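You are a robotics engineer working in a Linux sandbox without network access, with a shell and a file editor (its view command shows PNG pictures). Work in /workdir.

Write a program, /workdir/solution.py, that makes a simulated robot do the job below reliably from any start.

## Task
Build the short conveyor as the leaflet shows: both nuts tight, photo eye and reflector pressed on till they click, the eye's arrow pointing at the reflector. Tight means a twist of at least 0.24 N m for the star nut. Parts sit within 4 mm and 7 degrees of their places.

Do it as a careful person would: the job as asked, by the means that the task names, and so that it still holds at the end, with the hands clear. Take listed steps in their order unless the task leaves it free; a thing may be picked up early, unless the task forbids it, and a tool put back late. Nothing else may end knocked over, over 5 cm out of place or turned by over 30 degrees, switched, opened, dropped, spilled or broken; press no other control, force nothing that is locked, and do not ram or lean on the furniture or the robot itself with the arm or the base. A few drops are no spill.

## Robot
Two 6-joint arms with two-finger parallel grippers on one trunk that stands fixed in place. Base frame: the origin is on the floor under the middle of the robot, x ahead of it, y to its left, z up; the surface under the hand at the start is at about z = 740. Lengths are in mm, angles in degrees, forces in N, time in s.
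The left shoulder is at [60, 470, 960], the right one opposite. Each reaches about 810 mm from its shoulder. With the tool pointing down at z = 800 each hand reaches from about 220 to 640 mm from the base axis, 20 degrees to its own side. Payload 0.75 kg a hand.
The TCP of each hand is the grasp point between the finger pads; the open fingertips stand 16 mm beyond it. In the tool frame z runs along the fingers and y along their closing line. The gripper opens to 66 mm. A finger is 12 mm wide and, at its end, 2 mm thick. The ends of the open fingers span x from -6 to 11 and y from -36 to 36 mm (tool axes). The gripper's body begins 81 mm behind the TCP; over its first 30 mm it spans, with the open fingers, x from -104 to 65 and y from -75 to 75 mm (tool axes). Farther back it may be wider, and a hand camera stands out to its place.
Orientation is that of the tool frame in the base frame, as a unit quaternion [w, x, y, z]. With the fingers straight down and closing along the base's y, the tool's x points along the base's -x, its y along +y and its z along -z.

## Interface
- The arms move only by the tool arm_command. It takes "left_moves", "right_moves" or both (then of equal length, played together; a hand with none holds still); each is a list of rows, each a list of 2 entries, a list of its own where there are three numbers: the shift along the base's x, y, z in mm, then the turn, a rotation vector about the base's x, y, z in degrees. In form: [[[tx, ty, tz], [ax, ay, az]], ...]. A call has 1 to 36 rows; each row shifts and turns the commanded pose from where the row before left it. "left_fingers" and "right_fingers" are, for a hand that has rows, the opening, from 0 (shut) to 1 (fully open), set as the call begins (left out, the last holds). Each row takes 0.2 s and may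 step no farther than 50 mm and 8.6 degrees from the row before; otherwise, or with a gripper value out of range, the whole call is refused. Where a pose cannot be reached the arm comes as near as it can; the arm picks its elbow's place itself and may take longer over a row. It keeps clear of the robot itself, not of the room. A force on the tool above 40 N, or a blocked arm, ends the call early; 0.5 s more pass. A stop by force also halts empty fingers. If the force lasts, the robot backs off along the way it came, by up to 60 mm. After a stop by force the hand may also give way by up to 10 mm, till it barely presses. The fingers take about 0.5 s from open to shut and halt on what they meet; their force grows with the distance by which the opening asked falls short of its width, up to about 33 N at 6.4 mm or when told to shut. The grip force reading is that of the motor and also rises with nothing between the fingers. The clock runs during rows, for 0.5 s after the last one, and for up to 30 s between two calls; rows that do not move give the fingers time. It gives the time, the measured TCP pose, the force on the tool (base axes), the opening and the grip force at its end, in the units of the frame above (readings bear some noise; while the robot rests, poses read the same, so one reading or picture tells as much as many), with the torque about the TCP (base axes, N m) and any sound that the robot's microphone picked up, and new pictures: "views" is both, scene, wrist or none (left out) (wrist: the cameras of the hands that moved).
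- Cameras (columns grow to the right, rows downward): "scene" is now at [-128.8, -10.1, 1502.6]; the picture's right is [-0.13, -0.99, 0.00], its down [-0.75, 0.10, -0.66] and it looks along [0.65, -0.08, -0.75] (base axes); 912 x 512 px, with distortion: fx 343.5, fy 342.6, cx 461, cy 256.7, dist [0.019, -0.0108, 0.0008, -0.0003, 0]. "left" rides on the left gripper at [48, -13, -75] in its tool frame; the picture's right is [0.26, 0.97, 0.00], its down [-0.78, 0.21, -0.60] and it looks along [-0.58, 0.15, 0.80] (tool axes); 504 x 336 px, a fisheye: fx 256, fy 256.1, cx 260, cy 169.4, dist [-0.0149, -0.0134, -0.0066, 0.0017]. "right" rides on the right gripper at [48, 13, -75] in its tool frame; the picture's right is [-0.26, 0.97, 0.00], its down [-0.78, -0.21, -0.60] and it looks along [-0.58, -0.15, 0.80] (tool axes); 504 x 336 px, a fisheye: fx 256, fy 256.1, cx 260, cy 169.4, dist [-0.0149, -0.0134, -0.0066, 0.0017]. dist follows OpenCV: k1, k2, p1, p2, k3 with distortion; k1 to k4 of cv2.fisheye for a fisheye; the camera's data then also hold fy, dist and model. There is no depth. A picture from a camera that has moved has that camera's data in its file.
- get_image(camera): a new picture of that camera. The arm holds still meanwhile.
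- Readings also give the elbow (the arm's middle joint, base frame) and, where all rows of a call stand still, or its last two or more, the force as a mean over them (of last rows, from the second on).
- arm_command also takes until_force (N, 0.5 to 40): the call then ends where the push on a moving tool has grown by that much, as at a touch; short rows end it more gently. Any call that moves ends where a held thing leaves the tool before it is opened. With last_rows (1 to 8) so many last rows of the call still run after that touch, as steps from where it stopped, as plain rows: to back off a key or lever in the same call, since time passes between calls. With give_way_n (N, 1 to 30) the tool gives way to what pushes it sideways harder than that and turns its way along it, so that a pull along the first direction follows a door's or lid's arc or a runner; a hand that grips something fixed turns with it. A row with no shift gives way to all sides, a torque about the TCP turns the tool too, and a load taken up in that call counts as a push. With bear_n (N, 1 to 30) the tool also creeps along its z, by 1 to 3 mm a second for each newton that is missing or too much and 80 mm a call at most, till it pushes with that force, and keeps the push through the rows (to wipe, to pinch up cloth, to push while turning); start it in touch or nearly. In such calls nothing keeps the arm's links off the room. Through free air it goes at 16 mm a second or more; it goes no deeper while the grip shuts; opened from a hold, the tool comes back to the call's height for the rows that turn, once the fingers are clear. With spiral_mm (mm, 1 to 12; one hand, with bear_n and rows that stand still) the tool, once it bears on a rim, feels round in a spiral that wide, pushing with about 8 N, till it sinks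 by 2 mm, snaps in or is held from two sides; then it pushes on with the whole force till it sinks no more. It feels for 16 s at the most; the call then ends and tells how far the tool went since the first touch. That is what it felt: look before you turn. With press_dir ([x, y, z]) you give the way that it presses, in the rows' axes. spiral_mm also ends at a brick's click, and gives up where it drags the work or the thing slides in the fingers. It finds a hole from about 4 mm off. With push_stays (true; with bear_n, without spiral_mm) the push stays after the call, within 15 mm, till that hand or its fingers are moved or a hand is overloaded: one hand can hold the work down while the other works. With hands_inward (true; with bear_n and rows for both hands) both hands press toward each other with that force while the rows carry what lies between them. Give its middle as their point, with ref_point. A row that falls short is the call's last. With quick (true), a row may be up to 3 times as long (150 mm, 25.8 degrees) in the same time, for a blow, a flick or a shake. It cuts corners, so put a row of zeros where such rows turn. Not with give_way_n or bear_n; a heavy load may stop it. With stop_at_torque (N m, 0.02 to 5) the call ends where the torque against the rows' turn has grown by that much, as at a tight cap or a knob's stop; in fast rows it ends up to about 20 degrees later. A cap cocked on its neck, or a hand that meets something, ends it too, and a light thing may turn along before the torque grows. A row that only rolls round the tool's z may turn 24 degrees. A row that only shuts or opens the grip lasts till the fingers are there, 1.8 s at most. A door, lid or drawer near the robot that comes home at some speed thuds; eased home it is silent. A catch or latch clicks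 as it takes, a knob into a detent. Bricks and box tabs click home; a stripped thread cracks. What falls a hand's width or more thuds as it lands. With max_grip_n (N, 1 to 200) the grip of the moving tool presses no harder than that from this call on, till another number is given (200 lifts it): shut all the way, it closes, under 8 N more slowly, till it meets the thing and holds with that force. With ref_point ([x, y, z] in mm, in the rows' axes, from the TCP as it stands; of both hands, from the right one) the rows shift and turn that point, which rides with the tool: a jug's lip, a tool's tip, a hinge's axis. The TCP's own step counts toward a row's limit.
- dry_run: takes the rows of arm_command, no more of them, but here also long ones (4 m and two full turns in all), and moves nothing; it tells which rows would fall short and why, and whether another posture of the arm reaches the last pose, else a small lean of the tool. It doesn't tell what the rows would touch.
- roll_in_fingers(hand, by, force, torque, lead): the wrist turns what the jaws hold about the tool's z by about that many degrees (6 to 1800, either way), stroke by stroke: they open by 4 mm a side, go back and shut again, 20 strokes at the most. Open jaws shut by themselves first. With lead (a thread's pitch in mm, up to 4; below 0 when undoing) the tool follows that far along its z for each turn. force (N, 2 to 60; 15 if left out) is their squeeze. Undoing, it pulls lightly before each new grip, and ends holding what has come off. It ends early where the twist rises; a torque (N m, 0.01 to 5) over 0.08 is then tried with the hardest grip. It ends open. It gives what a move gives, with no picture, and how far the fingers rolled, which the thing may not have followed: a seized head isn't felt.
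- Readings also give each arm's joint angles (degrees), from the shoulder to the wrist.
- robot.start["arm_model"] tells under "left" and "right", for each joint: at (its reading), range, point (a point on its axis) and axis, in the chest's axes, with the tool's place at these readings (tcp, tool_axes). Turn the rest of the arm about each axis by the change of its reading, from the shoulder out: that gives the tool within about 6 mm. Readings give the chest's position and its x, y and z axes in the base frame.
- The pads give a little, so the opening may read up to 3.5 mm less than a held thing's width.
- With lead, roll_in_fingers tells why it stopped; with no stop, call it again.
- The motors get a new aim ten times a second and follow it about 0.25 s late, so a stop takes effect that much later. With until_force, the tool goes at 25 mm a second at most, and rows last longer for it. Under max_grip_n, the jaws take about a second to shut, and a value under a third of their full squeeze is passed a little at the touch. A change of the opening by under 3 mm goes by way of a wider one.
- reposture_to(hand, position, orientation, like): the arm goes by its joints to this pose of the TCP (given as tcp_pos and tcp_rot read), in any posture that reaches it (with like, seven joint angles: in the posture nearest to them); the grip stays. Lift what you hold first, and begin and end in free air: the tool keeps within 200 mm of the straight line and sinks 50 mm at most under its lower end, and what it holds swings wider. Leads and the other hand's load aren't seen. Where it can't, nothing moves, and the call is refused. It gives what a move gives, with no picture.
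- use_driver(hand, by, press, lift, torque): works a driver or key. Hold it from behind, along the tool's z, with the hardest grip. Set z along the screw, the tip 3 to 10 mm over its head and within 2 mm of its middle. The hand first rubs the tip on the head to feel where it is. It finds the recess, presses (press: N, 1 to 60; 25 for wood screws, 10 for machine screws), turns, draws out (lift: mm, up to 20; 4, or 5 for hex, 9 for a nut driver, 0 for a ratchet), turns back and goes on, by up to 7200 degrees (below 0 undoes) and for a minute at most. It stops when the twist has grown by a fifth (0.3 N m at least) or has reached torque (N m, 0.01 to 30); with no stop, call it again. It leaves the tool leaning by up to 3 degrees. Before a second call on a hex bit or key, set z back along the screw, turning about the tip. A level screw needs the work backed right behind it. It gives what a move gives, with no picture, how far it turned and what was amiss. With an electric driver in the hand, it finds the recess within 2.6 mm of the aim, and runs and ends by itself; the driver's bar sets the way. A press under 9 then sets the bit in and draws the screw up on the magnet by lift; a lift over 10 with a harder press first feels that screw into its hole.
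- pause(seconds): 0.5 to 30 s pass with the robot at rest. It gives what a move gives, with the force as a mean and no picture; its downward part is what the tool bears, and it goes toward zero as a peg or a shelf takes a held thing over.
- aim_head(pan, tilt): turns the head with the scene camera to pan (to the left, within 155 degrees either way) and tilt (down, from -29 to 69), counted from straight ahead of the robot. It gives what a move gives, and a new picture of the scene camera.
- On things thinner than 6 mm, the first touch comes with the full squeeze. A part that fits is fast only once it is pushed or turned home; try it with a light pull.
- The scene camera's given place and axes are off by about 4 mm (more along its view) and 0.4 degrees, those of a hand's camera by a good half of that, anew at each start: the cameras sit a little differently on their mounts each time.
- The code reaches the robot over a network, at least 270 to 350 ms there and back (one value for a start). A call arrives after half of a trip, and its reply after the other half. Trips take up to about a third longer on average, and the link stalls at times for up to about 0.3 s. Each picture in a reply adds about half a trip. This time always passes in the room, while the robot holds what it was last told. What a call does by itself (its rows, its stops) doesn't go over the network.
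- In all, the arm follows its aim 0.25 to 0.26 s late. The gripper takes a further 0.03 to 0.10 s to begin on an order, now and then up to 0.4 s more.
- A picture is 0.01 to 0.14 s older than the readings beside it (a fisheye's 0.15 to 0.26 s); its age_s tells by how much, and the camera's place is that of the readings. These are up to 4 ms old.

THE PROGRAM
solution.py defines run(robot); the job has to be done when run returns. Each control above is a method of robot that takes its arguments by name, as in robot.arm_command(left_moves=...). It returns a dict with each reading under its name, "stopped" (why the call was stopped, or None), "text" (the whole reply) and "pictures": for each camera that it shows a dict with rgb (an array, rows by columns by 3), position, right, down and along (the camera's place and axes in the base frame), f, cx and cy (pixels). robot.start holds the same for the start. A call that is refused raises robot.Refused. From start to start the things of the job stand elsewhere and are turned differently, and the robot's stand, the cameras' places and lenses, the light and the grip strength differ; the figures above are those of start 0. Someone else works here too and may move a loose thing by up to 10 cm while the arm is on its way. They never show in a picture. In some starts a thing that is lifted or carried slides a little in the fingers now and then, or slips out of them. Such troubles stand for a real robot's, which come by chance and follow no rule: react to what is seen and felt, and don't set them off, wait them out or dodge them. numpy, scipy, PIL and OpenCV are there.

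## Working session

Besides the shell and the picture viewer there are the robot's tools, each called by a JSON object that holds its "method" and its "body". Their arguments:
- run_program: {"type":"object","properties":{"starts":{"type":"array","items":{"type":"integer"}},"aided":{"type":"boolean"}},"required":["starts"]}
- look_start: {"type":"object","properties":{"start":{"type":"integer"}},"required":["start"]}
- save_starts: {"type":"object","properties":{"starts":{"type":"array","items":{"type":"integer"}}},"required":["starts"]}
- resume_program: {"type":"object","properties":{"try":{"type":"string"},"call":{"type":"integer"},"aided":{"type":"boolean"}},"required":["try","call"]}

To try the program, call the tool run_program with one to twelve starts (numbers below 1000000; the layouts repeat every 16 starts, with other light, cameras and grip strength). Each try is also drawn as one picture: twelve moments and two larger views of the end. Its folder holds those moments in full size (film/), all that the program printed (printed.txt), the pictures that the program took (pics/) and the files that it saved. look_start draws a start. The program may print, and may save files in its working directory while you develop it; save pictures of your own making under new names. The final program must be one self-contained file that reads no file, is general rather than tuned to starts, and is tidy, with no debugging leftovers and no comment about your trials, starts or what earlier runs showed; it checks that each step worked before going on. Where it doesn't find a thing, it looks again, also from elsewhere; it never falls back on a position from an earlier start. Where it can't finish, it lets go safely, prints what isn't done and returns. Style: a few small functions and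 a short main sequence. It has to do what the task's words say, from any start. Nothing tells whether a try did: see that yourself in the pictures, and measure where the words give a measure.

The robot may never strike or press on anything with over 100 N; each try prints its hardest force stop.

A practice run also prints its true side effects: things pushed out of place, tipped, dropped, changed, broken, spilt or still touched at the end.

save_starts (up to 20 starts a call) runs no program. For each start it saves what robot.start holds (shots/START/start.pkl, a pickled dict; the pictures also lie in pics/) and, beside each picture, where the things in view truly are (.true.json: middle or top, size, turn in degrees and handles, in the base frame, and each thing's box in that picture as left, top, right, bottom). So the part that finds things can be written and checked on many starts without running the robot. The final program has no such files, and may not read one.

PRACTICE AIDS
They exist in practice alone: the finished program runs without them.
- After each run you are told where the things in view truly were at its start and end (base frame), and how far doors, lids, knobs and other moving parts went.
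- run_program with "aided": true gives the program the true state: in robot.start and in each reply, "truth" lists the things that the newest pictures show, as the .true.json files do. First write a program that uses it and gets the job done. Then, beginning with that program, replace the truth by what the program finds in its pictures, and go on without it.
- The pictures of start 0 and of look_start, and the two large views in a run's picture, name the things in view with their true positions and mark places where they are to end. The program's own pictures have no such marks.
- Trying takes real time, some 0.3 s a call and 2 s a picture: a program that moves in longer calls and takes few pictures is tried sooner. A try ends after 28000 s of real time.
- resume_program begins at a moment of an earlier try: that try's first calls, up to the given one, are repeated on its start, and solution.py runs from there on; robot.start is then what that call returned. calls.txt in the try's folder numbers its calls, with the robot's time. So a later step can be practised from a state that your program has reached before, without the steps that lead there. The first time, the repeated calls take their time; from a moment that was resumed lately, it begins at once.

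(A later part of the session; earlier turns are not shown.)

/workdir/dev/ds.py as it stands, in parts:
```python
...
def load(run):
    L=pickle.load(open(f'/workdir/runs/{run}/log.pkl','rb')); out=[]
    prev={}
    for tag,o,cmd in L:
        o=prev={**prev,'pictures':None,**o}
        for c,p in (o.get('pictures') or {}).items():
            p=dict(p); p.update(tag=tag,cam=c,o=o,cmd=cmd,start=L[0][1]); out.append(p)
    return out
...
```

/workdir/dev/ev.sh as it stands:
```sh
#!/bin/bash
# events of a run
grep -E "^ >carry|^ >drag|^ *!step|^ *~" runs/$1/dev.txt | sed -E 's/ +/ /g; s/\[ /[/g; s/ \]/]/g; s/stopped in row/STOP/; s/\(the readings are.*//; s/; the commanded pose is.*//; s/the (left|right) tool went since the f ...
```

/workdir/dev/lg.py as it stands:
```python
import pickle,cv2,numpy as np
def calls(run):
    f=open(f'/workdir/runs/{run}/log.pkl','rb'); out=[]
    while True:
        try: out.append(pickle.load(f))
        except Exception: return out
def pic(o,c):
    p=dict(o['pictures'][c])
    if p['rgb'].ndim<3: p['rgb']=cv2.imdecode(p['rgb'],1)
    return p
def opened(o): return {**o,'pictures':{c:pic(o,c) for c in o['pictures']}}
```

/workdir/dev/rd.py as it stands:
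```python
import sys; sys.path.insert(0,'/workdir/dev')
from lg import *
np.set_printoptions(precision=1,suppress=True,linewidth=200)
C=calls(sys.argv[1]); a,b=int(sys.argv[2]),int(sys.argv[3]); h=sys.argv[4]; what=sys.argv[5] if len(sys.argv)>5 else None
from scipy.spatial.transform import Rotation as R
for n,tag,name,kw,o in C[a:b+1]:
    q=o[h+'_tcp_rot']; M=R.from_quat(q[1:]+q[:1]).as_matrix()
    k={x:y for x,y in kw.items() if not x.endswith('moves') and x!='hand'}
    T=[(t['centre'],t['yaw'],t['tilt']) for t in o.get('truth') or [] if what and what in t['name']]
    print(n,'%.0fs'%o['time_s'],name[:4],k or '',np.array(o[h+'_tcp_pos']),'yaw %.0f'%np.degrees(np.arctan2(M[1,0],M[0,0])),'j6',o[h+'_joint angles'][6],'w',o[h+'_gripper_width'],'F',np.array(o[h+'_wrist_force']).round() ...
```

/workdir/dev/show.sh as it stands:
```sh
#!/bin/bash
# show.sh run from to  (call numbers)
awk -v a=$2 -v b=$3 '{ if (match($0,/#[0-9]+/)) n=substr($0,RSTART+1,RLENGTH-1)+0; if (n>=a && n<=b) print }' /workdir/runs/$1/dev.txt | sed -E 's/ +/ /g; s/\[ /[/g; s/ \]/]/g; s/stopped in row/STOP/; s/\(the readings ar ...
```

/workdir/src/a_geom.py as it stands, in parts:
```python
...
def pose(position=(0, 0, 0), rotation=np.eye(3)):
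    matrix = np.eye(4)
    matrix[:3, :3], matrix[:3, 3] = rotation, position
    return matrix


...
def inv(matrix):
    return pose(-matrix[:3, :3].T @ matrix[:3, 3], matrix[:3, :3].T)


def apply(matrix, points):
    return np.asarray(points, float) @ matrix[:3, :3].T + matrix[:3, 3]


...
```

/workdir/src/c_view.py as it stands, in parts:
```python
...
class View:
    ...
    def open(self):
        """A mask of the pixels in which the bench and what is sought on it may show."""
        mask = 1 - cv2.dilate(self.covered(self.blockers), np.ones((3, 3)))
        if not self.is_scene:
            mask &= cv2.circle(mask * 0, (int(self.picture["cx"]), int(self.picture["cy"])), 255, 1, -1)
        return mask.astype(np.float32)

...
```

```bash
cd /workdir && dev/show.sh 012_start4 275 282 130 | grep -v "\. #"; echo; dev/show.sh 012_start4 230 238 130;  echo; dev/show.sh 012_start5 103 140 130 | grep -v "\. #"; python3 dev/ov.py 012_start4 s=0.9 0277_0 0279 012_start5 0132_0 0138_0
```

```text
>step #275 t722
 >carry #275 t722 plain roller[378.7 284.7 769.1 19.3 0.] seat3 
 >pick #275 t722 plain roller[378.7 284.7 769.1 19.3 0.] seat3 
 >travel #275 t722 left [332. 268.3 854.8 109.3 30.]
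 >look_at #276 t731 left plain roller[378.7 284.7 769.1 19.3 0.]
 fit 0277_0 0.53 [-1. -0.8 -0. -0. -0. 0.]
 fit 0277_1 0.39 [0.3 -0.6 0.1 -0. -0. 0.6]
 fit 0277_2 0.92 [0.3 -0. -0.2 0. 0. -0.]
 T plain roller est-true [76.9 26.8 -0.2] yaw 19.6 true 19 tilt 90 [360. 280. 769.]
 >travel #277 t732 left [436.9 306.8 822.8 109.6 0.]
 >look_at #279 t741 left plain roller[436.9 306.8 768.8 19.6 0.]
 fit 0280_0 0.95 [-2.8 -0.1 -0.5 0. 0. -0.4]
 T plain roller est-true [74. 26.7 -0.7] yaw 19.2 true 19 tilt 90 [360. 280. 769.]
 >close_in #280 t742 left [434.1 306.7 777.3 109.2 0.1] 64

 . #230 z76 err [1.7 -0.8 0.4 -0.1 -0. -0.2] F [-10. 13. 3.] w 47.2 
 . #231 z69 err [-0.4 -0.3 0.5 -0.3 0.1 -0.2] F [2. -2. 2.] w 47.2 
 . #232 z62 err [-0.4 -0.9 -0.2 -0.1 0.1 0.1] F [-10. 15. 3.] w 47.2 
 . #233 z55 err [0.3 -0.4 3.9 -0.8 -0.3 0.4] F [-6. 8. 3.] w 47.2 
 . #235 z48 err [-1. 1.4 0. 0.2 -0.2 -0.2] F [-15. 20. 3.] w 47.2 
 <lower True
 >let_go #236 t644 left 58
 . #238 z85 err [4.4 -4.7 10.6 -1.3 -0.9 0.1] F [11. -12. -9.] w 58.4 
 >check #238 t648 left plain roller[500.6 48.9 782.8 -178.5 42.1] seat1

>step #103 t315
 >drag #103 t315 
 >travel #103 t315 left [476.9 100.4 857.8 80.7 10.]
 >look_at_frame #105 t325 
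 fit 0105_0 0.78 [0.8 -0. 0.2 -0. -0.1 0.]
 fit 0105_1 0.79 [0.8 -0. -4.7 -0. -0.1 0.]
 fit 0105_2 0.60 [1.1 0.5 -7.5 0.6 -0.4 0.]
 T frame est-true [0.2 -4.3 0.3] yaw -99.2 true -99 tilt 0 [544. 3. 782.]
 <look_at_frame [544.2 -1.4 740.3 -99.2 0.1]
 >close_in #105 t325 left [475.6 88.4 789. 80.8 10.] 44
 >travel #111 t334 right [431.4 -178.6 854.2 -99.3 20.]
 >look_at_frame #113 t342 
 fit 0113_0 0.82 [-0.6 -0.2 -0.5 -0.1 0. -0.1]
 fit 0113_1 0.83 [-0.6 -0.2 -5.5 -0.1 0. -0.1]
 fit 0113_2 0.68 [-1.2 -0.3 -9.2 -0.2 0.8 -0.1]
 T frame est-true [-0.3 -4.5 -0.5] yaw -99.4 true -99 tilt 0 [544. 3. 782.]
 <look_at_frame [543.7 -1.5 739.5 -99.4 0.1]
 >close_in #113 t342 right [435.3 -154.9 788.3 -99.4 19.9] 44
 >look_at_frame #129 t372 
 fit 0129_0 0.20 [-1.2 -1.2 -0.6 0.4 -0.3 -0.1]
 fit 0129_1 0.20 [2.6 -1.4 -3.2 0.2 -0.8 1.2]
 fit 0129_2 0.19 [1.6 -1.1 -3.8 -0.1 0.8 1.2]
 !look_at_frame the frame isn't where it was
 !drag the frame isn't where it was
 !step the frame isn't where it was
>clear_hands #129 t372
 >let_go #129 t372 left 56.5
 >let_go #131 t376 right 56.2
>survey #133 t380
 >travel #133 t380 left [200. 564. 1050. -160. 0.]
 >travel #134 t387 right [200. -564. 1050. 160. 0.]
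 fit 0136_0 0.91 [-0.4 0. -0.1 0. 0. 0.2]
 fit 0136_1 0.72 [2. -0.4 0.2 -0. 0. 1.]
 fit 0136_2 0.99 [1.6 0.8 0.2 0. 0. 0.6]
 fit 0136_3 0.94 [0.1 0.1 -0. -0. 0. 0.2]
 fit 0136_4 0.89 [-0.1 -0.2 -0. -0. 0. 0.1]
 fit 0136_5 0.87 [-0.2 -0.2 -0. -0. 0. 0.]
 fit 0136_6 0.88 [-0. 0.1 -0. -0. 0. 0.1]
 fit 0136_7 0.96 [0.8 -2.3 -0. 0. 0. 0.]
 fit 0136_8 1.00 [-0.3 0.8 -0. -0. -0. 0.1]
 fit 0136_9 0.87 [-0.1 0.1 -0. -0. 0. 0.7]
 fit 0136_10 0.73 [-0.7 0.4 -0.1 -0. 0. 0.6]
>step #136 t396
 >drag #136 t396 
 >travel #136 t396 left [414.3 149.7 859. -139. 0.]
 >look_at_frame #138 t408 
 fit 0138_0 0.20 [1.6 -1.5 0.7 0.2 0. 2.2]
 fit 0138_1 0.27 [-0.9 -1.3 -2.5 0.1 0.1 0.8]
 fit 0138_2 0.23 [-0.9 -1.7 -4.2 -0.2 0.1 0.8]
 !look_at_frame the frame isn't where it was
 !drag the frame isn't where it was
 !step the frame isn't where it was
>clear_hands #138 t408
 >let_go #138 t408 left 58.4
>survey #140 t412
 >travel #140 t412 left [200. 564. 1050. -160. 0.]Traceback (most recent call last):
  File "/workdir/dev/ov.py", line 18, in <module>
    cam=[c for c in o['pictures'] if a[-1] not in 'lr' or c[0]==a[-1]][0]; p=pic(o,cam)
        ~~~~~~~~~~~~~~~~~~~~~~~~~~~~~~~~~~~~~~~~~~~~~~~~~~~~~~~~~~~~~~^^^
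IndexError: list index out of range
```

```bash
cd /workdir && python3 dev/ov.py 012_start4 s=0.9 0277_0 0280_0 012_start5 0129_0 0138_0;  dev/show.sh 012_start5 118 129 130 | grep "\. #"; python3 dev/rd.py 012_start5 118 129 left frame | cut -c1-170
```

```text
 . #118 z48 err [0.6 2.2 0.6 0.4 -0.3 0.3] F [-1. -2. 6.] w 43.7 
 . #119 z48 err [-1.1 -1.9 -1.5 -0.2 0.3 0.] F [11. 9. -7.] w 43.7 
 . #120 z48 err [0.6 -0.5 -0.1 0.2 0. -0.1] F [-1. -1. -6.] w 43.7 
118 349s arm_  [475.3  94.6 789.4] yaw 79 j6 -64.2 w 43.4 F [11. -8. -5.] Mz -0.03 [([544.0, 3.0, 782.0], -99.0, 0)] 
119 350s arm_  [475.4  94.6 789.8] yaw 79 j6 -64.2 w 43.4 F [10. -8. -4.] Mz 0.01 [([544.0, 3.0, 782.0], -99.0, 0)] 
120 351s arm_  [475.4  94.5 790.1] yaw 79 j6 -64.2 w 43.4 F [ 9. -8. -5.] Mz 0.04 [([544.0, 3.0, 782.0], -99.0, 0)] 
121 353s arm_ {'left_fingers': 0.0, 'right_fingers': 0.0} [475.3  94.5 790.3] yaw 79 j6 -64.2 w 19.8 F [ 5. -2. -1.] Mz 0.04 [([544.0, 3.0, 782.0], -99.0, 0)] 
122 358s arm_  [439.  125.9 789.7] yaw 65 j6 -81.0 w 20.2 F [ 3. -3.  4.] Mz 0.32 [([485.0, 19.0, 782.0], -111.0, 0)] 
123 362s arm_  [417.6 153.6 789.2] yaw 50 j6 -97.4 w 20.2 F [4. 1. 5.] Mz 0.25 [([434.0, 38.0, 782.0], -127.0, 0)] 
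124 364s arm_  [415.2 156.5 789.1] yaw 41 j6 -106.8 w 21.3 F [-13.  13.  13.] Mz 0.92 [([426.0, 40.0, 782.0], -130.0, 0)] 
125 365s arm_  [414.9 156.2 788.9] yaw 37 j6 -109.9 w 22.6 F [-15.  14.  14.] Mz 1.03 [([425.0, 40.0, 782.0], -130.0, 0)] 
126 367s arm_  [414.8 155.4 788.2] yaw 32 j6 -114.0 w 24.2 F [-20.  20.  17.] Mz 1.13 [([425.0, 40.0, 782.0], -130.0, 0)] 
127 368s arm_ {'left_fingers': 0.6363636363636364, 'right_fingers': 0.6363636363636364} [411.8 150.6 779.6] yaw 28 j6 -117.3 w 42.5 F [-10.   9.   4.] Mz 0.07 [([425.0, 4
128 371s arm_  [419.3 154.4 826.2] yaw 27 j6 -117.7 w 42.5 F [-1.  1. -9.] Mz 0.08 [([425.0, 40.0, 782.0], -130.0, 0)] 
129 372s arm_ {'views': 'wrist'} [420.  154.2 827.6] yaw 27 j6 -117.6 w 42.5 F [-0. -0. -7.] Mz 0.04 [([425.0, 40.0, 782.0], -130.0, 0)] 
```

View /tmp/a.png

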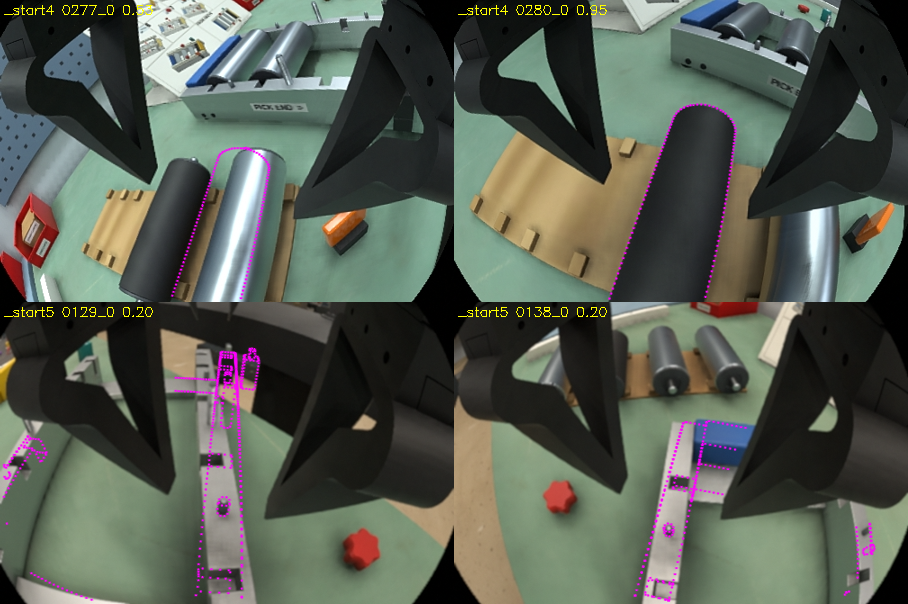

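```bash
cd /workdir && python3 dev/rd.py 012_start5 121 127 right | cut -c1-170; python3 - <<'E'
import sys; sys.path.insert(0,'/workdir/dev')
from lg import *
C=calls('012_start5')
for n in range(122,127):
    kw=C[n][3]; print(n,len(kw['left_moves']),*[np.array(kw[h+'_moves']).sum(0).round().ravel() for h in('left','right')],C[n][4]['right_joint angles'],C[n][4]['right_elbow'])
print([t for t in C[126][4]['truth'] if 'nut' in t['name']])
E
dev/show.sh 012_start4 20 25 | grep -c fit;  grep -E "plain roller|brake" runs/012_start4/dev.txt | grep -E ">carry|T " | head -20 | cut -c1-130; python3 - <<'E'
import pickle,glob,numpy as np
for f in sorted(glob.glob('/workdir/runs/012_start4/state_*.pkl')):
    S=pickle.load(open(f,'rb')); print(f[-8:-4],[(k,P[:2,3].round()) for k,P in S['things'] if k in(4,7)])
E
```

```text
121 353s arm_ {'left_fingers': 0.0, 'right_fingers': 0.0} [ 433.3 -147.5  786.2] yaw -93 j6 -65.6 w 19.8 F [-1. -0. -0.] Mz 0.1  
122 358s arm_  [ 341.2 -100.6  789.1] yaw -107 j6 -27.6 w 20.2 F [13.  1. -2.] Mz 0.38  
123 362s arm_  [258.7 -38.5 790.7] yaw -122 j6 24.6 w 20.2 F [  5. -16.  -0.] Mz 0.57  
124 364s arm_  [244.9 -26.  790.7] yaw -125 j6 31.6 w 20.0 F [  3. -18.   2.] Mz 0.49  
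125 365s arm_  [244.3 -25.5 790.8] yaw -125 j6 31.8 w 20.0 F [  3. -18.   3.] Mz 0.5  
126 367s arm_  [244.3 -25.5 790.8] yaw -125 j6 31.9 w 20.0 F [  4. -18.   3.] Mz 0.46  
127 368s arm_ {'left_fingers': 0.6363636363636364, 'right_fingers': 0.6363636363636364} [235.3 -19.1 791.8] yaw -126 j6 33.7 w 42.2 F [ 1. -3.  5.] Mz -0.17  
122 14 [-36.  32.  -7.   1.   0. -15.] [-105.   53.   -2.    3.    1.  -14.] [51.4, 27.8, 0.0, 109.8, 8.1, 22.3, -27.6] [178.9, -318.6, 1198.8]
123 15 [-24.  23.  -4.   1.   0. -16.] [-89.  63. -12.   2.   3. -14.] [68.0, 28.9, 0.0, 107.7, -16.7, 23.2, 24.6] [133.8, -286.7, 1193.7]
124 12 [ -7.   7. -18.   2.   2. -15.] [-54.  53.   2.   1.   1. -15.] [70.6, 29.8, 0.0, 105.9, -18.8, 24.9, 31.6] [128.2, -283.1, 1190.8]
125 14 [  9. -11.  -0.   0.   0. -20.] [-61.  87.   5.   2.   1. -28.] [70.7, 29.9, 0.0, 105.8, -18.9, 25.0, 31.8] [126.0, -281.8, 1190.3]
126 16 [ 23. -27.   1.   0.   0. -28.] [-60. 118.   6.   3.   1. -40.] [70.7, 29.9, 0.0, 105.7, -18.9, 25.1, 31.9] [126.0, -281.8, 1190.3]
[{'name': 'star nut', 'centre': [347.0, 242.0, 750.0], 'size': [32.0, 32.0, 20.0], 'yaw': 1.0, 'tilt': 0, 'foot_top_z': [740.0, 760.0]}, {'name': 'star nut', 'centre': [368.0, -199.0, 750.0], 'size': [32.0, 32.0, 20.0], 'yaw': 171.0, 'tilt': 0, 'foot_top_z': [740.0, 760.0]}]
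22
 >carry #210 t580 plain roller[586.4 357.4 768.9  19.    0. ] seat1 
    T plain roller est-true [-0.5 -1.4 -0.5] yaw 19.4 true 20 tilt 90 [586. 360. 769.]
    T plain roller est-true [-0.3 -0.6 -0.5] yaw 19.4 true 20 tilt 90 [586. 360. 769.]
     T plain roller est-true [0.7 0.  1.1] yaw -177.9 true 2 tilt 90 [496. 127. 864.]
     T plain roller est-true [-0.  -0.2  1.7] yaw -178.1 true 1 tilt 90 [500.  47. 830.]
    T plain roller est-true [-0.4  1.7  1. ] yaw -177.8 true -178 tilt 90 [500.  49. 778.]
 >carry #243 t662 plain roller[510.8 330.1 768.9  20.1   0. ] seat2 
    T plain roller est-true [-0.2 -0.2 -0.7] yaw 19.4 true 20 tilt 90 [510. 333. 769.]
    T plain roller est-true [ 0.2 -0.8 -0.6] yaw 19.4 true 20 tilt 90 [510. 333. 769.]
     T plain roller est-true [-0.1 -0.5  1. ] yaw -177.7 true 2 tilt 90 [425.  88. 864.]
     T plain roller est-true [-0.  -0.1  2. ] yaw -177.6 true 2 tilt 90 [421.  47. 831.]
    T plain roller est-true [-0.   0.8  1. ] yaw -177.7 true 2 tilt 90 [423.  46. 778.]
 >carry #275 t722 plain roller[378.7 284.7 769.1  19.3   0. ] seat3 
    T plain roller est-true [76.9 26.8 -0.2] yaw 19.6 true 19 tilt 90 [360. 280. 769.]
    T plain roller est-true [74.  26.7 -0.7] yaw 19.2 true 19 tilt 90 [360. 280. 769.]
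     T plain roller est-true [-76.3  -3.3  54.3] yaw -177.7 true 2 tilt 90 [423.  46. 778.]
     T plain roller est-true [-75.   -0.8  59.4] yaw -177.7 true 2 tilt 90 [423.  46. 778.]
     T plain roller est-true [-77.3  -0.1  52.3] yaw -177.9 true 2 tilt 90 [423.  46. 778.]
     T plain roller est-true [-77.2  -0.6  51.2] yaw -177.8 true 2 tilt 90 [423.  46. 778.]
    T plain roller est-true [-77.1  -1.5   1. ] yaw -177.6 true 2 tilt 90 [423.  46. 778.]
0024 [(4, array([436., 303.])), (7, array([511., 330.])), (7, array([379., 285.])), (7, array([586., 357.]))]
0043 [(4, array([436., 303.])), (7, array([511., 330.])), (7, array([379., 285.])), (7, array([586., 357.]))]
0065 [(4, array([436., 303.])), (7, array([511., 330.])), (7, array([379., 285.])), (7, array([586., 357.]))]
0086 [(4, array([436., 303.])), (7, array([511., 330.])), (7, array([379., 285.])), (7, array([586., 357.]))]
0109 [(4, array([436., 303.])), (7, array([511., 330.])), (7, array([379., 285.])), (7, array([586., 357.]))]
0128 [(4, array([436., 303.])), (7, array([511., 330.])), (7, array([379., 285.])), (7, array([586., 357.]))]
0147 [(4, array([436., 303.])), (7, array([511., 330.])), (7, array([379., 285.])), (7, array([586., 357.]))]
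0173 [(4, array([436., 303.])), (7, array([511., 330.])), (7, array([379., 285.])), (7, array([586., 357.]))]
0210 [(4, array([436., 303.])), (7, array([511., 330.])), (7, array([379., 285.])), (7, array([586., 357.]))]
0243 [(4, array([436., 303.])), (7, array([511., 330.])), (7, array([379., 285.]))]
0275 [(4, array([436., 303.])), (7, array([379., 285.]))]
0318 [(4, array([337.,  42.]))]
0322 [(4, array([337.,  42.]))]
0328 [(4, array([337.,  42.]))]
0332 [(4, array([337.,  42.]))]
```

```bash
cd /workdir && for s in 7 1; do echo == $s; dev/ev.sh 012_start$s | tail -32; done; grep -E "^ +T " runs/012_start7/dev.txt | tail -42 | sed -E 's/ +/ /g' | cut -c1-110
```

```text
== 7
 >carry #169 t490 end stop[570. -420. 740. -90. 0.] seat0 
 >carry #203 t552 plain roller[457.4 290.2 768.8 8.1 0.] seat1 
 ~ #226 : [-0.9, -0.1, -14.3] | STOP 4 (left hand): sank
 >carry #235 t616 plain roller[614.8 312.3 769.1 6.1 0.] seat2 
 >carry #276 t686 plain roller[694.1 323.6 769. 8. 0.] seat3 
 >carry #322 t768 brake roller[535.2 300.3 769.2 7.8 0.] seat4 
 >carry #353 t825 guide bar[520. -540. 740. 0. 0.] seat5 
 ~ #375 : [-2.9, -0.6, -27.0] | STOP 4 (right hand): sank
 ~ #378 : [-0.8, -1.3, -5.2] | STOP 4 (right hand): sank
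 ~ #381 : [-0.3, -0.5, -4.5] | STOP 4 (right hand): sank
 ~ #383 : [0.7, 0.1, -5.5] | STOP 4 (right hand): sank
 >carry #390 t936 guide bar[495. 510. 740. 0. 0.] seat6 
 ~ #415 : [-0.6, 0.0, -2.4] | STOP 4 (left hand): sank
 >carry #422 t1005 star nut[529.7 -321.9 740. 0. 0.] seat7 
 ~ #442 : [0.6, 0.7, -1.5] | STOP 4 (right hand):  40 N 
 ~ #443 fingers rolled: 143.0 | strokes: 5 | stopped: the arm has no room for the strokes
 ~ #444 stopped: the force on the tool changed by as much as was asked
 ~ #445 fingers rolled: 0.0 | strokes: 0 | stopped: the jaws are shut, and hold nothing
 >carry #453 t1176 star nut[345. 270. 740. -120. 0.] seat8 
 ~ #479 : [4.3, 0.8, -0.2]
 ~ #480 stopped: the force on the tool changed by as much as was asked
 ~ #481 fingers rolled: 0.0 | strokes: 0 | stopped: the jaws are shut, and hold nothing
 ~ #482 fingers rolled: 0.0 | strokes: 0 | stopped: the jaws are shut, and hold nothing
 >carry #489 t1310 reflector[356.7 -402.5 740. 142.7 0.] seat9 
 !step the frame isn't where it was
 >carry #516 t1374 reflector[395. -180. 740. -60. 0.] seat9 
 ~ #547 heard: thud
 !step the frame isn't where it was
 >carry #555 t1452 reflector[242.3 134.4 801.3 -170.7 3.] seat9 
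 !step the reflector isn't where it was
 >carry #559 t1465 reflector[242.3 134.4 801.3 -170.7 3.] seat9 
 !step the reflector isn't where it was
== 1
 >carry #43 t176 guide bar[306.7 64.5 740.1 91.9 0.] seat6 
 >carry #63 t222 star nut[526.2 -200.3 740. 12. 0.] seat8 
 >carry #83 t266 star nut[320. 0. 740. -30. 0.] seat8 
 >drag #103 t309 
 !step the frame isn't where it was
 >drag #132 t387 
 >drag #155 t448 
 ~ #171 STOP 4 (left hand):  40 N 
 !step STOP 4 (left hand):  40 N 
 >carry #178 t512 end stop[653.1 -291.7 739.6 147.9 0.] seat0 
 >carry #214 t583 plain roller[427.4 376.2 768.8 5.1 0.] seat1 
 >carry #248 t654 plain roller[583.5 389.7 768.9 3.6 0.] seat2 
 >carry #288 t726 plain roller[661.7 397.3 768.9 3.5 0.] seat3 
 >carry #324 t794 brake roller[504.2 382.7 769. 3.6 0.] seat4 
 >carry #355 t853 guide bar[520. -480. 740. 0. 0.] seat5 
 >carry #387 t915 guide bar[495. 570. 740. 0. 0.] seat6 
 ~ #410 : [-0.1, 1.5, -10.3] | STOP 4 (left hand): sank
 ~ #412 : [0.0, 0.0, -0.3] | STOP 4 (left hand):  40 N 
 >carry #419 t987 star nut[438.9 -216.1 740. 4. 0.] seat7 
 ~ #450 : [0.4, 0.6, -1.3] | STOP 4 (right hand):  40 N 
 ~ #451 stopped: the force on the tool changed by as much as was asked
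 ~ #452 fingers rolled: 95.0 | strokes: 5 | stopped: the arm has no room for the strokes
 ~ #453 fingers rolled: 3.0 | strokes: 3 | stopped: the arm has no room for the strokes
 >carry #461 t1172 star nut[320. 330. 740. -120. 0.] seat8 
 ~ #486 : [-0.3, 0.5, -1.3]
 ~ #487 fingers rolled: 163.0 | strokes: 5 | stopped: the arm has no room for the strokes
 ~ #488 fingers rolled: 0.0 | strokes: 0 | stopped: the grip shut on nothing
 ~ #489 fingers rolled: 2.0 | strokes: 3 | stopped: the arm has no room for the strokes
 ~ #492 STOP 6 (left hand):  40 N 
 !step STOP 6 (left hand):  40 N 
 >carry #498 t1382 star nut[415.3 135.8 740. 28. 0.] seat8 
 !step the star nut isn't where it was
 T brake roller est-true [ 0.8 -0.8 0.7] yaw -170.1 true -169 tilt 91 [256. 14. 827.]
 T frame est-true [ 1. -0.6 0.3] yaw -169.9 true -170 tilt 1 [371. 36. 780.]
 T brake roller est-true [ 1.8 -1.2 5. ] yaw -169.9 true -169 tilt 90 [258. 17. 774.]
 T guide bar est-true [-0. 0.2 1.2] yaw -0.0 true -180 tilt 0 [ 521. -541. 753.]
 T guide bar est-true [-0.4 0.2 2.1] yaw 0.0 true -180 tilt 0 [ 521. -541. 753.]
 T guide bar est-true [-0.1 -1.1 1.4] yaw 9.8 true -170 tilt 1 [386. -84. 854.]
 T frame est-true [ 0.1 -0.9 0.6] yaw -169.7 true -170 tilt 1 [371. 36. 780.]
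 T guide bar est-true [ 0.5 -1. 0.8] yaw 10.5 true -169 tilt 1 [384. -43. 853.]
 T frame est-true [-1.8 -1.2 1.8] yaw -170.2 true -170 tilt 1 [372. 36. 780.]
 T guide bar est-true [-1.4 -2.4 2. ] yaw -170.2 true -170 tilt 1 [386. -44. 801.]
 T guide bar est-true [ 1. -2.2 1.1] yaw 0.0 true -180 tilt 0 [495. 512. 753.]
 T guide bar est-true [ 0.9 -1.8 1.6] yaw 0.1 true -180 tilt 0 [495. 512. 753.]
 T guide bar est-true [-0.1 -1. 1.5] yaw 9.5 true -170 tilt 1 [356. 75. 855.]
 T frame est-true [-0.4 -1.3 -0.3] yaw -169.9 true -170 tilt 1 [372. 36. 780.]
 T guide bar est-true [-0. -0.9 1.6] yaw 9.6 true -170 tilt 1 [359. 117. 851.]
 T frame est-true [-2.2 1.1 2.4] yaw -169.7 true -170 tilt 1 [372. 36. 780.]
 T guide bar est-true [-0.5 0.8 -7. ] yaw -169.7 true -170 tilt 6 [356. 117. 810.]
 T star nut est-true [ 0.9 -0.7 -0.4] yaw -7.5 true 113 tilt 0 [ 532. -323. 750.]
 T star nut est-true [ 0.9 -0.4 -0.8] yaw -7.5 true 113 tilt 0 [ 532. -323. 750.]
 T star nut est-true [ 0.9 -0.4 -1.4] yaw -49.5 true 122 tilt 1 [385. -41. 861.]
 T frame est-true [ 0.1 -0.8 1.1] yaw -169.9 true -170 tilt 1 [372. 36. 780.]
 T star nut est-true [ 0.5 -0.9 -1.9] yaw -50.4 true 121 tilt 1 [388. -46. 851.]
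 T frame est-true [2.7 0.1 1.1] yaw -170.1 true -170 tilt 1 [372. 35. 780.]
 T star nut est-true [ 3.9 0.3 -5. ] yaw -170.1 true -44 tilt 1 [385. -46. 831.]
 T star nut est-true [ 0.3 -1.1 -0.5] yaw -119.9 true 180 tilt 0 [345. 270. 750.]
 T star nut est-true [ 0.7 -1.1 -1.3] yaw -120.0 true 180 tilt 0 [345. 270. 750.]
 T star nut est-true [-1.1 -0.6 1.2] yaw -109.9 true -170 tilt 0 [359. 116. 854.]
 T frame est-true [ 0.4 -1.6 -0. ] yaw -170.7 true -170 tilt 1 [372. 35. 780.]
 T star nut est-true [ 0.3 -1.1 -0.1] yaw -110.6 true -171 tilt 7 [357. 113. 850.]
 T star nut est-true [-0.2 -0.5 -0.1] yaw -110.9 true -171 tilt 1 [359. 114. 850.]
 T frame est-true [ 1.6 -0.4 0.3] yaw -170.7 true -170 tilt 1 [372. 35. 780.]
 T star nut est-true [-6.3 5.5 -8. ] yaw -170.7 true -78 tilt 6 [367. 110. 834.]
 T reflector est-true [-0.1 -0.4 -0. ] yaw 144.1 true -35 tilt 0 [ 359. -405. 762.]
 T reflector est-true [ 0.5 -0.2 0.2] yaw 145.0 true -35 tilt 0 [ 359. -405. 762.]
 T reflector est-true [ 1.4 -1.2 -3.4] yaw -170.8 true -171 tilt 1 [282. 83. 855.]
 T reflector est-true [ 1. -0.5 -5.4] yaw -59.9 true -60 tilt 0 [ 395. -180. 793.]
 T reflector est-true [ 0.2 -1. -0.3] yaw 119.7 true -60 tilt 0 [ 393. -178. 762.]
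 T reflector est-true [ 0.7 -0.9 -0.1] yaw 120.3 true -60 tilt 0 [ 393. -178. 762.]
 T reflector est-true [ 1. -0.7 -9.4] yaw -170.6 true -171 tilt 1 [283. 85. 860.]
 T frame est-true [0.7 1.4 1.6] yaw -170.1 true -170 tilt 1 [372. 35. 780.]
 T reflector est-true [ 0.8 0.3 -9.5] yaw -170.1 true -170 tilt 7 [238. 121. 863.]
 T reflector est-true [ 0.9 1.3 -8.6] yaw -169.9 true -170 tilt 8 [242. 124. 861.]
```

```bash
cd /workdir && dev/show.sh 012_start7 516 548 130 | grep -vE "travel|outlook|fit 05.._([1-9]|1[0-5]) " | tail -48; python3 dev/rd.py 012_start7 526 547 right refl | cut -c1-170 | awk 'NR%2==0'
```

```text
 T reflector est-true [0.7 -0.9 -0.1] yaw 120.3 true -60 tilt 0 [393. -178. 762.]
 >close_in #520 t1384 right [396.4 -177.3 778.4 -149.7 20.] 50
 . #521 z65 err [-2.9 -0.9 -2.5 -0.2 0.3 0.2] F [5. 3. 3.] w 49.6 
 . #522 z65 err [-1.8 -0.5 -1.7 -0.2 0.2 0.1] F [-15. -12. 3.] w 49.6 
 . #523 z48 err [0.5 -0.8 -0.7 -0.1 0. -0.2] F [2. 2. 4.] w 49.6 
 . #524 z38 err [0.9 -1.1 -0.1 -0. 0.2 0.2] F [3. 1. 5.] w 49.6 
 . #525 z38 err [-0.5 -0.3 -1.7 0.2 0.1 0.1] F [9. 7. -5.] w 49.6 
 <pick plan(4.8 right g14 [396.4 -177.3 778.4 -149.7 20.] None)
 >fit #526 t1392 seat9 
 >line_up #526 t1392 [114. -108. 66. 0. 0.] 13
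 . #527 z157 err [-1.2 0.4 -1.7 -0.1 -0.2 -0.3] F [1. 0. -8.] w 32.8 
 . #528 z157 err [-2.8 4.1 6.4 0.6 -0.4 -0.1] F [-7. -17. -0.] w 32.8 
 . #529 z131 err [-0.2 1.7 4.5 0.5 -0.3 -0.] F [0. 2. 6.] w 32.8 
 >look_in_hand #529 t1405
 fit 0530_0 0.67 [-0.3 0.1 -0.1 0. -0.1 0.]
 T reflector est-true [1. -0.7 -9.4] yaw -170.6 true -171 tilt 1 [283. 85. 860.]
 >look_at_frame #530 t1406 
 fit 0530_16 0.54 [-1. 1.7 -0.9 -0.1 -0.4 0.6]
 fit 0530_17 0.55 [-0.9 1.8 -5.4 0. -0.5 0.6]
 fit 0530_18 0.45 [0.6 0.6 4.4 -0.3 -0. 0.7]
 T frame est-true [0.7 1.4 1.6] yaw -170.1 true -170 tilt 1 [372. 35. 780.]
 <look_at_frame [373. 36.4 739.6 -170.1 0.5]
 . #531 z149 err [0.5 1.1 -2.5 0.2 0.2 0.2] F [-1. 2. -8.] w 32.8 
 . #532 z149 err [1.9 -3.8 -3.5 -0.6 0.2 -0.3] F [3. 6. 5.] w 32.8 
 . #533 z137 err [-2. -1.7 0.6 -0.2 0.4 0.1] F [1. 0. 6.] w 32.8 
 >look_in_hand #533 t1412
 fit 0534_0 0.62 [-0. 0.1 0. 0. -0. 0.]
 T reflector est-true [0.8 0.3 -9.5] yaw -170.1 true -170 tilt 7 [238. 121. 863.]
 fit 0534_16 0.37 [0.4 -0.1 -0.2 0. -0. 0.]
 . #535 z130 err [-2.2 -2.7 -4.4 -0.4 0.1 0.1] F [0. 3. 5.] w 32.8 
 . #536 z125 err [-0.5 -1.3 -4.5 -0.3 -0.1 -0.2] F [-7. -17. 2.] w 32.8 
 . #537 z122 err [1.3 1.6 0.2 0.1 0.1 -0.] F [-8. -19. 0.] w 32.8 
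 . #538 z137 err [1.3 1.7 1.3 0.3 0.1 0.2] F [1. 1. -8.] w 32.8 
 >look_in_hand #538 t1418
 fit 0539_0 0.60 [0.1 0. 0. 0. -0. 0.]
 T reflector est-true [0.9 1.3 -8.6] yaw -169.9 true -170 tilt 8 [242. 124. 861.]
 fit 0539_16 0.50 [0.2 0.1 -0.1 0. -0. -0.]
 . #540 z134 err [0.4 1.8 4.5 0.3 -0.1 -0.2] F [10. 24. -3.] w 32.8 
 . #541 z129 err [-1.6 0.4 1.6 0.1 0. -0.3] F [-1. -5. 3.] w 32.8 
 . #542 z126 err [0.2 -0.1 0.3 0.2 -0.1 -0.2] F [1. 2. 6.] w 32.8 
 <line_up [242.5 118.3 853. 100.2 26.8]
 >lower #542 t1423 [242.5 118.3 858. 100.2 26.8] 8
 . #543 z122 err [0.8 1. -0.3 0.2 -0.2 0.5] F [-8. -18. 2.] w 32.8 
 . #544 z118 err [-0.1 0.2 0.2 -0. -0.1 0.] F [2. 2. 4.] w 32.8 
 <lower True
 >let_go #546 t1429 right 44
 . #548 z124 err [-4.2 -9.4 -34.8 -3. 0.9 0.3] F [8. 18. -7.] w 43.7 
 >check #548 t1433 right reflector[242.3 134.4 801.3 -170.7 3.] seat9
527 1397s arm_  [ 393.3 -176.   894.5] yaw -148 j6 7.9 w 32.8 F [ 1.  0. -8.] Mz 0.01 [([391.0, -177.0, 881.0], -60.0, 0)] 
529 1405s arm_  [283.5  81.8 873.8] yaw 101 j6 137.9 w 32.8 F [0. 2. 6.] Mz 0.06 [([283.0, 85.0, 861.0], -171.0, 1)] 
531 1409s arm_  [284.   83.1 884.8] yaw 101 j6 137.9 w 32.8 F [-1.  2. -8.] Mz -0.07 [([283.0, 86.0, 872.0], -170.0, 1)] 
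533 1412s arm_  [239.4 116.6 876.3] yaw 102 j6 139.2 w 32.8 F [1. 0. 6.] Mz 0.11 [([238.0, 121.0, 865.0], -170.0, 7)] 
535 1415s arm_  [239.5 115.4 864.2] yaw 102 j6 138.5 w 32.8 F [0. 3. 5.] Mz 0.1 [([238.0, 120.0, 852.0], -170.0, 6)] 
537 1417s arm_  [243.  119.7 860.8] yaw 102 j6 138.0 w 32.8 F [ -8. -19.   0.] Mz -0.1 [([242.0, 124.0, 849.0], -170.0, 7)] 
539 1419s arm_ {'views': 'wrist'} [242.8 120.2 877.7] yaw 102 j6 138.5 w 32.8 F [ 1.  4. -8.] Mz -0.1 [([242.0, 124.0, 861.0], -170.0, 8)] 
541 1422s arm_  [240.2 118.5 869.1] yaw 102 j6 138.9 w 32.8 F [-1. -5.  3.] Mz -0.01 [([240.0, 123.0, 853.0], -170.0, 8)] 
543 1424s arm_  [242.6 119.  860.2] yaw 103 j6 137.4 w 32.8 F [ -8. -18.   2.] Mz 0.1 [([242.0, 123.0, 844.0], -170.0, 8)] 
545 1428s arm_ {'bear_n': 20, 'press_dir': [0, 0, -1]} [241.3 126.4 848.5] yaw 102 j6 136.5 w 32.8 F [ 1.  5. 18.] Mz 0.11 [([241.0, 129.0, 834.0], -172.0, 8)] 
547 1431s arm_ {'right_fingers': 0.6666666666666666} [239.4 119.3 822.6] yaw 102 j6 136.2 w 43.7 F [-0. -0.  3.] Mz -0.09 [([211.0, 369.0, 8.0], 179.0, 102)] 
```

```bash
cd /workdir && python3 dev/ov.py s=1.6 crop=100,0,420,300 012_start7 0530_0 0534_16 012_start0 0528_0 0516_0
```

```text
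(no output)
```

View /tmp/a.png

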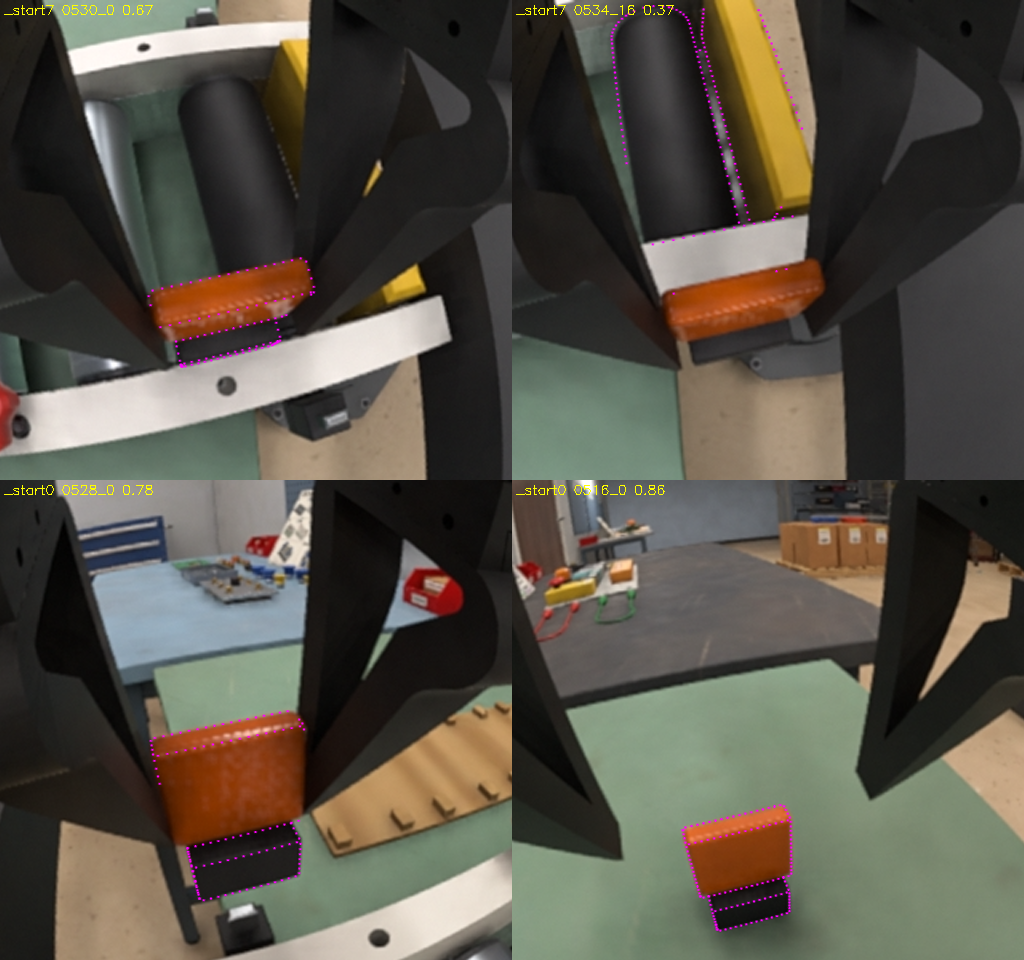

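```bash
cd /workdir/dev && cat > slides.py <<'E'
from sol import *
np.set_printoptions(precision=0)
for run in sorted(r.split('/')[-1] for a in sys.argv[1:] for r in glob.glob(f'/workdir/runs/{a}*')):
    C=calls(run); out=[]; N=0
    for h in('left','right'):
        last=None
        for n,tag,name,kw,o in C:
            if 'left the tool' in (o['stopped'] or '') and h+'_moves' in kw: out.append(f'#{n} DROP {last and last[0]}')
            if kw.get(h+'_fingers',0)>0: last=None; continue
            if kw.get(h+'_fingers',1)==0: last=(None,None,None); N+=1
            if last is None or not o.get('truth') or tag in('lower',): continue
            w,x,y,z=o[h+'_tcp_rot']; T=pose(o[h+'_tcp_pos'],Rotation.from_quat([x,y,z,w]).as_matrix())
            t=min(o['truth'],key=lambda t:np.linalg.norm(t['centre']-T[:3,3]))
            if np.linalg.norm(t['centre']-T[:3,3])>70 or 'frame' in t['name']: continue
            r=apply(inv(T),t['centre'])
            if last[0]==t['name'] and h+'_moves' in kw and 'bear_n' not in kw and (abs(r-last[1])[[0,2]].max()>4.5 or abs(t['tilt']-last[2])>3.5):
                out.append(f"#{n} {tag} {t['name']} {r-last[1]} tilt {last[2]}>{t['tilt']}")
            last=(t['name'],r,t['tilt'])
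    print(run,N,'grips;',' | '.join(out))
E
python3 slides.py 009 010 011 012
```

```text
009_start12 2 grips; 
009_start7 2 grips; 
010_start0 10 grips; #214 travel plain roller [ 6. -2.  4.] tilt 90>89 | #223 travel plain roller [-7. -3. -3.] tilt 89>80 | #39 travel guide bar [ 6. -2. -2.] tilt 0>2 | #177 travel end stop [-8.  0.  1.] tilt 0>2
010_start5 4 grips; #113 travel star nut [-2. -2.  1.] tilt 1>6 | #42 travel guide bar [ 7. -1.  2.] tilt 1>5 | #89 travel star nut [ 7.  2. -2.] tilt 0>1
010_start6 3 grips; #35 travel guide bar [ 1. -3.  5.] tilt 1>2 | #81 DROP end stop
010_start8 2 grips; #62 DROP guide bar
011_start0 12 grips; #220 travel plain roller [ 8. -2.  4.] tilt 90>90 | #34 travel guide bar [ 8. -2. -1.] tilt 0>0 | #77 travel star nut [-5.  2.  0.] tilt 0>0 | #187 travel end stop [-7.  1.  1.] tilt 0>0
011_start1 8 grips; #95 travel star nut [ 6. -0.  2.] tilt 0>0 | #188 travel plain roller [-1. -1. -0.] tilt 91>87
011_start2 14 grips; #53 travel guide bar [ 7.  4. -2.] tilt 0>3 | #231 travel plain roller [5. 4. 3.] tilt 90>91
011_start4 9 grips; #191 travel end stop [-1. -0. -5.] tilt 1>16
011_start5 10 grips; #40 travel guide bar [ 6. -0.  3.] tilt 1>0 | #80 travel star nut [7. 1. 0.] tilt 0>0 | #170 travel end stop [ 6. -0. -1.] tilt 0>0
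011_start7 11 grips; 
012_start0 19 grips; #205 travel plain roller [10. -3.  3.] tilt 90>90 | #270 travel plain roller [-6. -2. -2.] tilt 90>90 | #35 travel guide bar [ 8. -1. -1.] tilt 0>1 | #167 travel end stop [-9.  1.  1.] tilt 0>0 | #522 travel reflector [-6. -1.  7.] tilt 1>1
012_start1 19 grips; #302 travel plain roller [-6. -3.  1.] tilt 90>90
012_start2 16 grips; #57 travel guide bar [ 7.  4. -3.] tilt 0>1 | #97 travel star nut [-9. -3.  1.] tilt 1>1 | #371 travel guide bar [-6.  5. -1.] tilt 0>0
012_start4 12 grips; 
012_start5 6 grips; #37 travel guide bar [ 5. -0.  3.] tilt 1>2 | #75 travel star nut [ 7.  1. -0.] tilt 0>1
012_start7 20 grips; #467 travel star nut [ 0. -1. -0.] tilt 0>7 | #470 look_in_hand star nut [-0. -0.  1.] tilt 7>1 | #438 look_in_hand star nut [ 0. -0. -1.] tilt 1>5 | #532 travel reflector [ 1.  0. -0.] tilt 1>6
```

```bash
cd /workdir && python3 dev/rd.py 012_start1 120 127 right frame | cut -c1-170;  python3 dev/rd.py 012_start1 146 152 right frame | cut -c1-170; dev/show.sh 012_start1 155 172 130 | grep -vE "fit 0" | cut -c1-100;  python3 dev/rd.py 012_start1 169 172 left frame | cut -c1-170
```

```text
120 353s arm_  [249.3 -16.3 789.6] yaw -142 j6 45.7 w 19.6 F [ -0. -15.   4.] Mz 0.46 [([425.0, 40.0, 783.0], -139.0, 1)] 
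121 355s arm_  [235.1  -1.9 790.8] yaw -148 j6 55.2 w 19.6 F [  0. -15.   3.] Mz 0.18 [([415.0, 34.0, 783.0], -145.0, 1)] 
122 356s arm_  [235.5  -1.2 790.9] yaw -149 j6 55.9 w 19.8 F [  0. -12.   2.] Mz -0.07 [([416.0, 32.0, 784.0], -146.0, 1)] 
123 359s arm_ {'left_fingers': 0.6363636363636364, 'right_fingers': 0.6363636363636364} [240.6  -3.1 790.6] yaw -149 j6 56.3 w 41.7 F [5. 5. 0.] Mz -0.08 [([416.0, 32.0, 
124 361s arm_  [212.2 -12.1 842.9] yaw -148 j6 55.5 w 42.0 F [ 3. 16. -6.] Mz 0.12 [([416.0, 32.0, 782.0], -146.0, 0)] 
125 362s arm_ {'views': 'wrist'} [211.9 -12.5 843.1] yaw -148 j6 55.5 w 42.0 F [ 6. 14. -7.] Mz 0.07 [([416.0, 32.0, 782.0], -146.0, 0)] 
126 364s arm_ {'left_fingers': 0.8515151515151516} [211.6 -12.8 843.4] yaw -148 j6 55.5 w 42.0 F [ 2. 13. -6.] Mz 0.09 [([416.0, 32.0, 782.0], -146.0, 0)] 
127 366s arm_  [211.4 -13.  843.7] yaw -148 j6 55.5 w 42.0 F [ 3. 12. -6.] Mz 0.06 [([416.0, 32.0, 782.0], -146.0, 0)] 
146 422s arm_  [ 285.9 -118.9  789.4] yaw -156 j6 30.8 w 19.8 F [ 11.  16. -16.] Mz 0.2 [([399.0, 31.0, 783.0], -154.0, 0)] 
147 424s arm_  [ 269.7 -112.8  790.2] yaw -160 j6 37.0 w 19.8 F [ 10.  15. -15.] Mz 0.13 [([392.0, 29.0, 784.0], -158.0, 1)] 
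148 427s arm_  [ 253.6 -105.   790.2] yaw -164 j6 43.4 w 19.8 F [ 10.  15. -13.] Mz 0.18 [([386.0, 28.0, 784.0], -162.0, 1)] 
149 428s arm_  [240.3 -98.8 791.6] yaw -168 j6 49.4 w 19.8 F [  9.  11. -15.] Mz 0.22 [([380.0, 26.0, 784.0], -166.0, 1)] 
150 430s arm_ {'left_fingers': 0.6363636363636364, 'right_fingers': 0.6363636363636364} [239.6 -96.9 795.7] yaw -168 j6 49.9 w 41.8 F [ 6. 11. -7.] Mz 0.07 [([379.0, 25.0
151 432s arm_  [236.2 -97.4 857.6] yaw -168 j6 50.5 w 41.8 F [  1.   0. -10.] Mz -0.03 [([379.0, 25.0, 780.0], -166.0, 1)] 
152 433s arm_ {'views': 'wrist'} [235.9 -97.4 858.1] yaw -168 j6 50.5 w 41.8 F [ 1.  2. -9.] Mz -0.04 [([379.0, 25.0, 780.0], -166.0, 1)] 
>step #155 t448
 >drag #155 t448 
 >travel #155 t448 left [434.4 121.4 859. -165.7 0.]
 . #156 z119 err [1.8 0.4 5.6 -0.3 -0.5 -0.2] F [-15. 15. -0.] w 43.8 
 >look_at_frame #157 t459 
 T frame est-true [1.6 -1.7 2.5] yaw -165.7 true -166 tilt 1 [379. 25. 780.]
 <look_at_frame [380.7 23.5 740.5 -165.7 0.2]
 >close_in #157 t459 left [434.1 121.5 789.9 -165.7 0.2] 44
 . #158 z78 err [1.3 -0.9 -0.8 -0.1 -0.1 -0.1] F [2. -3. 7.] w 43.8 
 . #159 z60 err [-0.1 0.1 -1. 0. 0.1 -0.1] F [4. -3. 5.] w 43.8 
 . #160 z50 err [-0.5 -0.3 -0.9 0.1 0.2 0.] F [2. -2. 5.] w 43.8 
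 >travel #160 t464 right [240.3 -97.2 859. -165.7 0.]
 . #161 z119 err [0.1 1.1 2.4 0.3 -0.1 -0.2] F [-6. -11. 1.] w 44.1 
 >look_at_frame #162 t472 
 T frame est-true [1.8 -0.3 0.7] yaw -165.8 true -166 tilt 1 [379. 25. 780.]
 <look_at_frame [381.5 24.8 738.7 -165.8 0.9]
 >close_in #162 t472 right [240. -95.7 785.1 -165.8 0.9] 44
 . #163 z73 err [-1.5 0.2 -0.6 -0.1 0.3 0.] F [2. 1. 6.] w 44.1 
 . #164 z55 err [0.8 -0.4 -0.9 0.1 -0.2 -0.1] F [0. 2. 5.] w 44.1 
 . #165 z45 err [0.2 0.5 -0.3 0.2 -0.2 0.] F [1. 1. 6.] w 44.1 
 !drag STOP 4 (left hand): the force on the tool passed its limit at 40 N 
 !step STOP 4 (left hand): the force on the tool passed its limit at 40 N 
>clear_hands #171 t490
 >let_go #171 t490 left 33.8
169 486s arm_  [432.1 130.3 783.3] yaw -172 j6 52.0 w 19.8 F [  9. -16. -18.] Mz 0.31 [([377.0, 33.0, 783.0], -168.0, 0)] 
170 488s arm_  [433.2 129.7 783.8] yaw -173 j6 50.8 w 19.8 F [ 10. -17. -20.] Mz 0.37 [([376.0, 33.0, 783.0], -169.0, 0)] 
171 490s arm_  [432.  130.3 784.3] yaw -174 j6 50.3 w 19.8 F [-2.  2. -3.] Mz -0.06 [([374.0, 34.0, 783.0], -170.0, 0)] 
172 491s arm_ {'left_fingers': 0.5121212121212121} [432.  130.3 784.2] yaw -174 j6 50.3 w 33.7 F [-2.  2.  1.] Mz 0.04 [([374.0, 34.0, 782.0], -170.0, 0)] 
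```

```bash
cd /workdir && python3 - <<'E'
import sys; sys.path.insert(0,'/workdir/dev')
from lg import *
C=calls('012_start1'); print(C[0][4]['arm_model']['right']['range'])
for n in (119,120,121,122,124,127,147,148,149,166,167,168,169,170,171):
    kw=C[n][3]; o=C[n][4]; print(n,np.array(kw['right_moves']).sum(0).round().ravel(),o['right_tcp_pos'],o['right_joint angles'],np.round(o['right_wrist_force']),*( [np.array(kw['left_moves']).sum(0).round().ravel(),o['left_tcp_pos']] if n>160 else []))
E
grep -n "dry_run" dev/*.py | head -3
```

```text
[[-175.0, 175.0], [-104.0, 70.0], [0.0, 0.0], [2.0, 178.0], [-175.0, 175.0], [-105.0, 126.0], [-175.0, 175.0]]
119 [-69.  39. -16.  -2.   3. -18.] [299.9, -64.0, 790.6] [59.3, 28.7, 0.0, 107.3, 0.7, 24.5, 3.3] [ -1. -11.   2.]
120 [-53.  47.  -1.  -1.   1. -17.] [249.3, -16.3, 789.6] [71.1, 32.8, 0.0, 99.2, -17.0, 32.9, 45.7] [ -0. -15.   4.]
121 [-37.  51.   0.  -1.   1. -17.] [235.1, -1.9, 790.8] [73.9, 34.5, 0.0, 95.7, -18.7, 36.5, 55.2] [  0. -15.   3.]
122 [-41.  78.  -0.  -1.   1. -24.] [235.5, -1.2, 790.9] [73.9, 34.5, 0.0, 95.5, -18.8, 36.5, 55.9] [  0. -12.   2.]
124 [-19. -14.  70.   1.  -0.   0.] [212.2, -12.1, 842.9] [76.4, 26.3, 0.0, 98.2, -17.2, 42.8, 55.5] [ 3. 16. -6.]Traceback (most recent call last):
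  File "<stdin>", line 5, in <module>
KeyError: 'right_moves'
```

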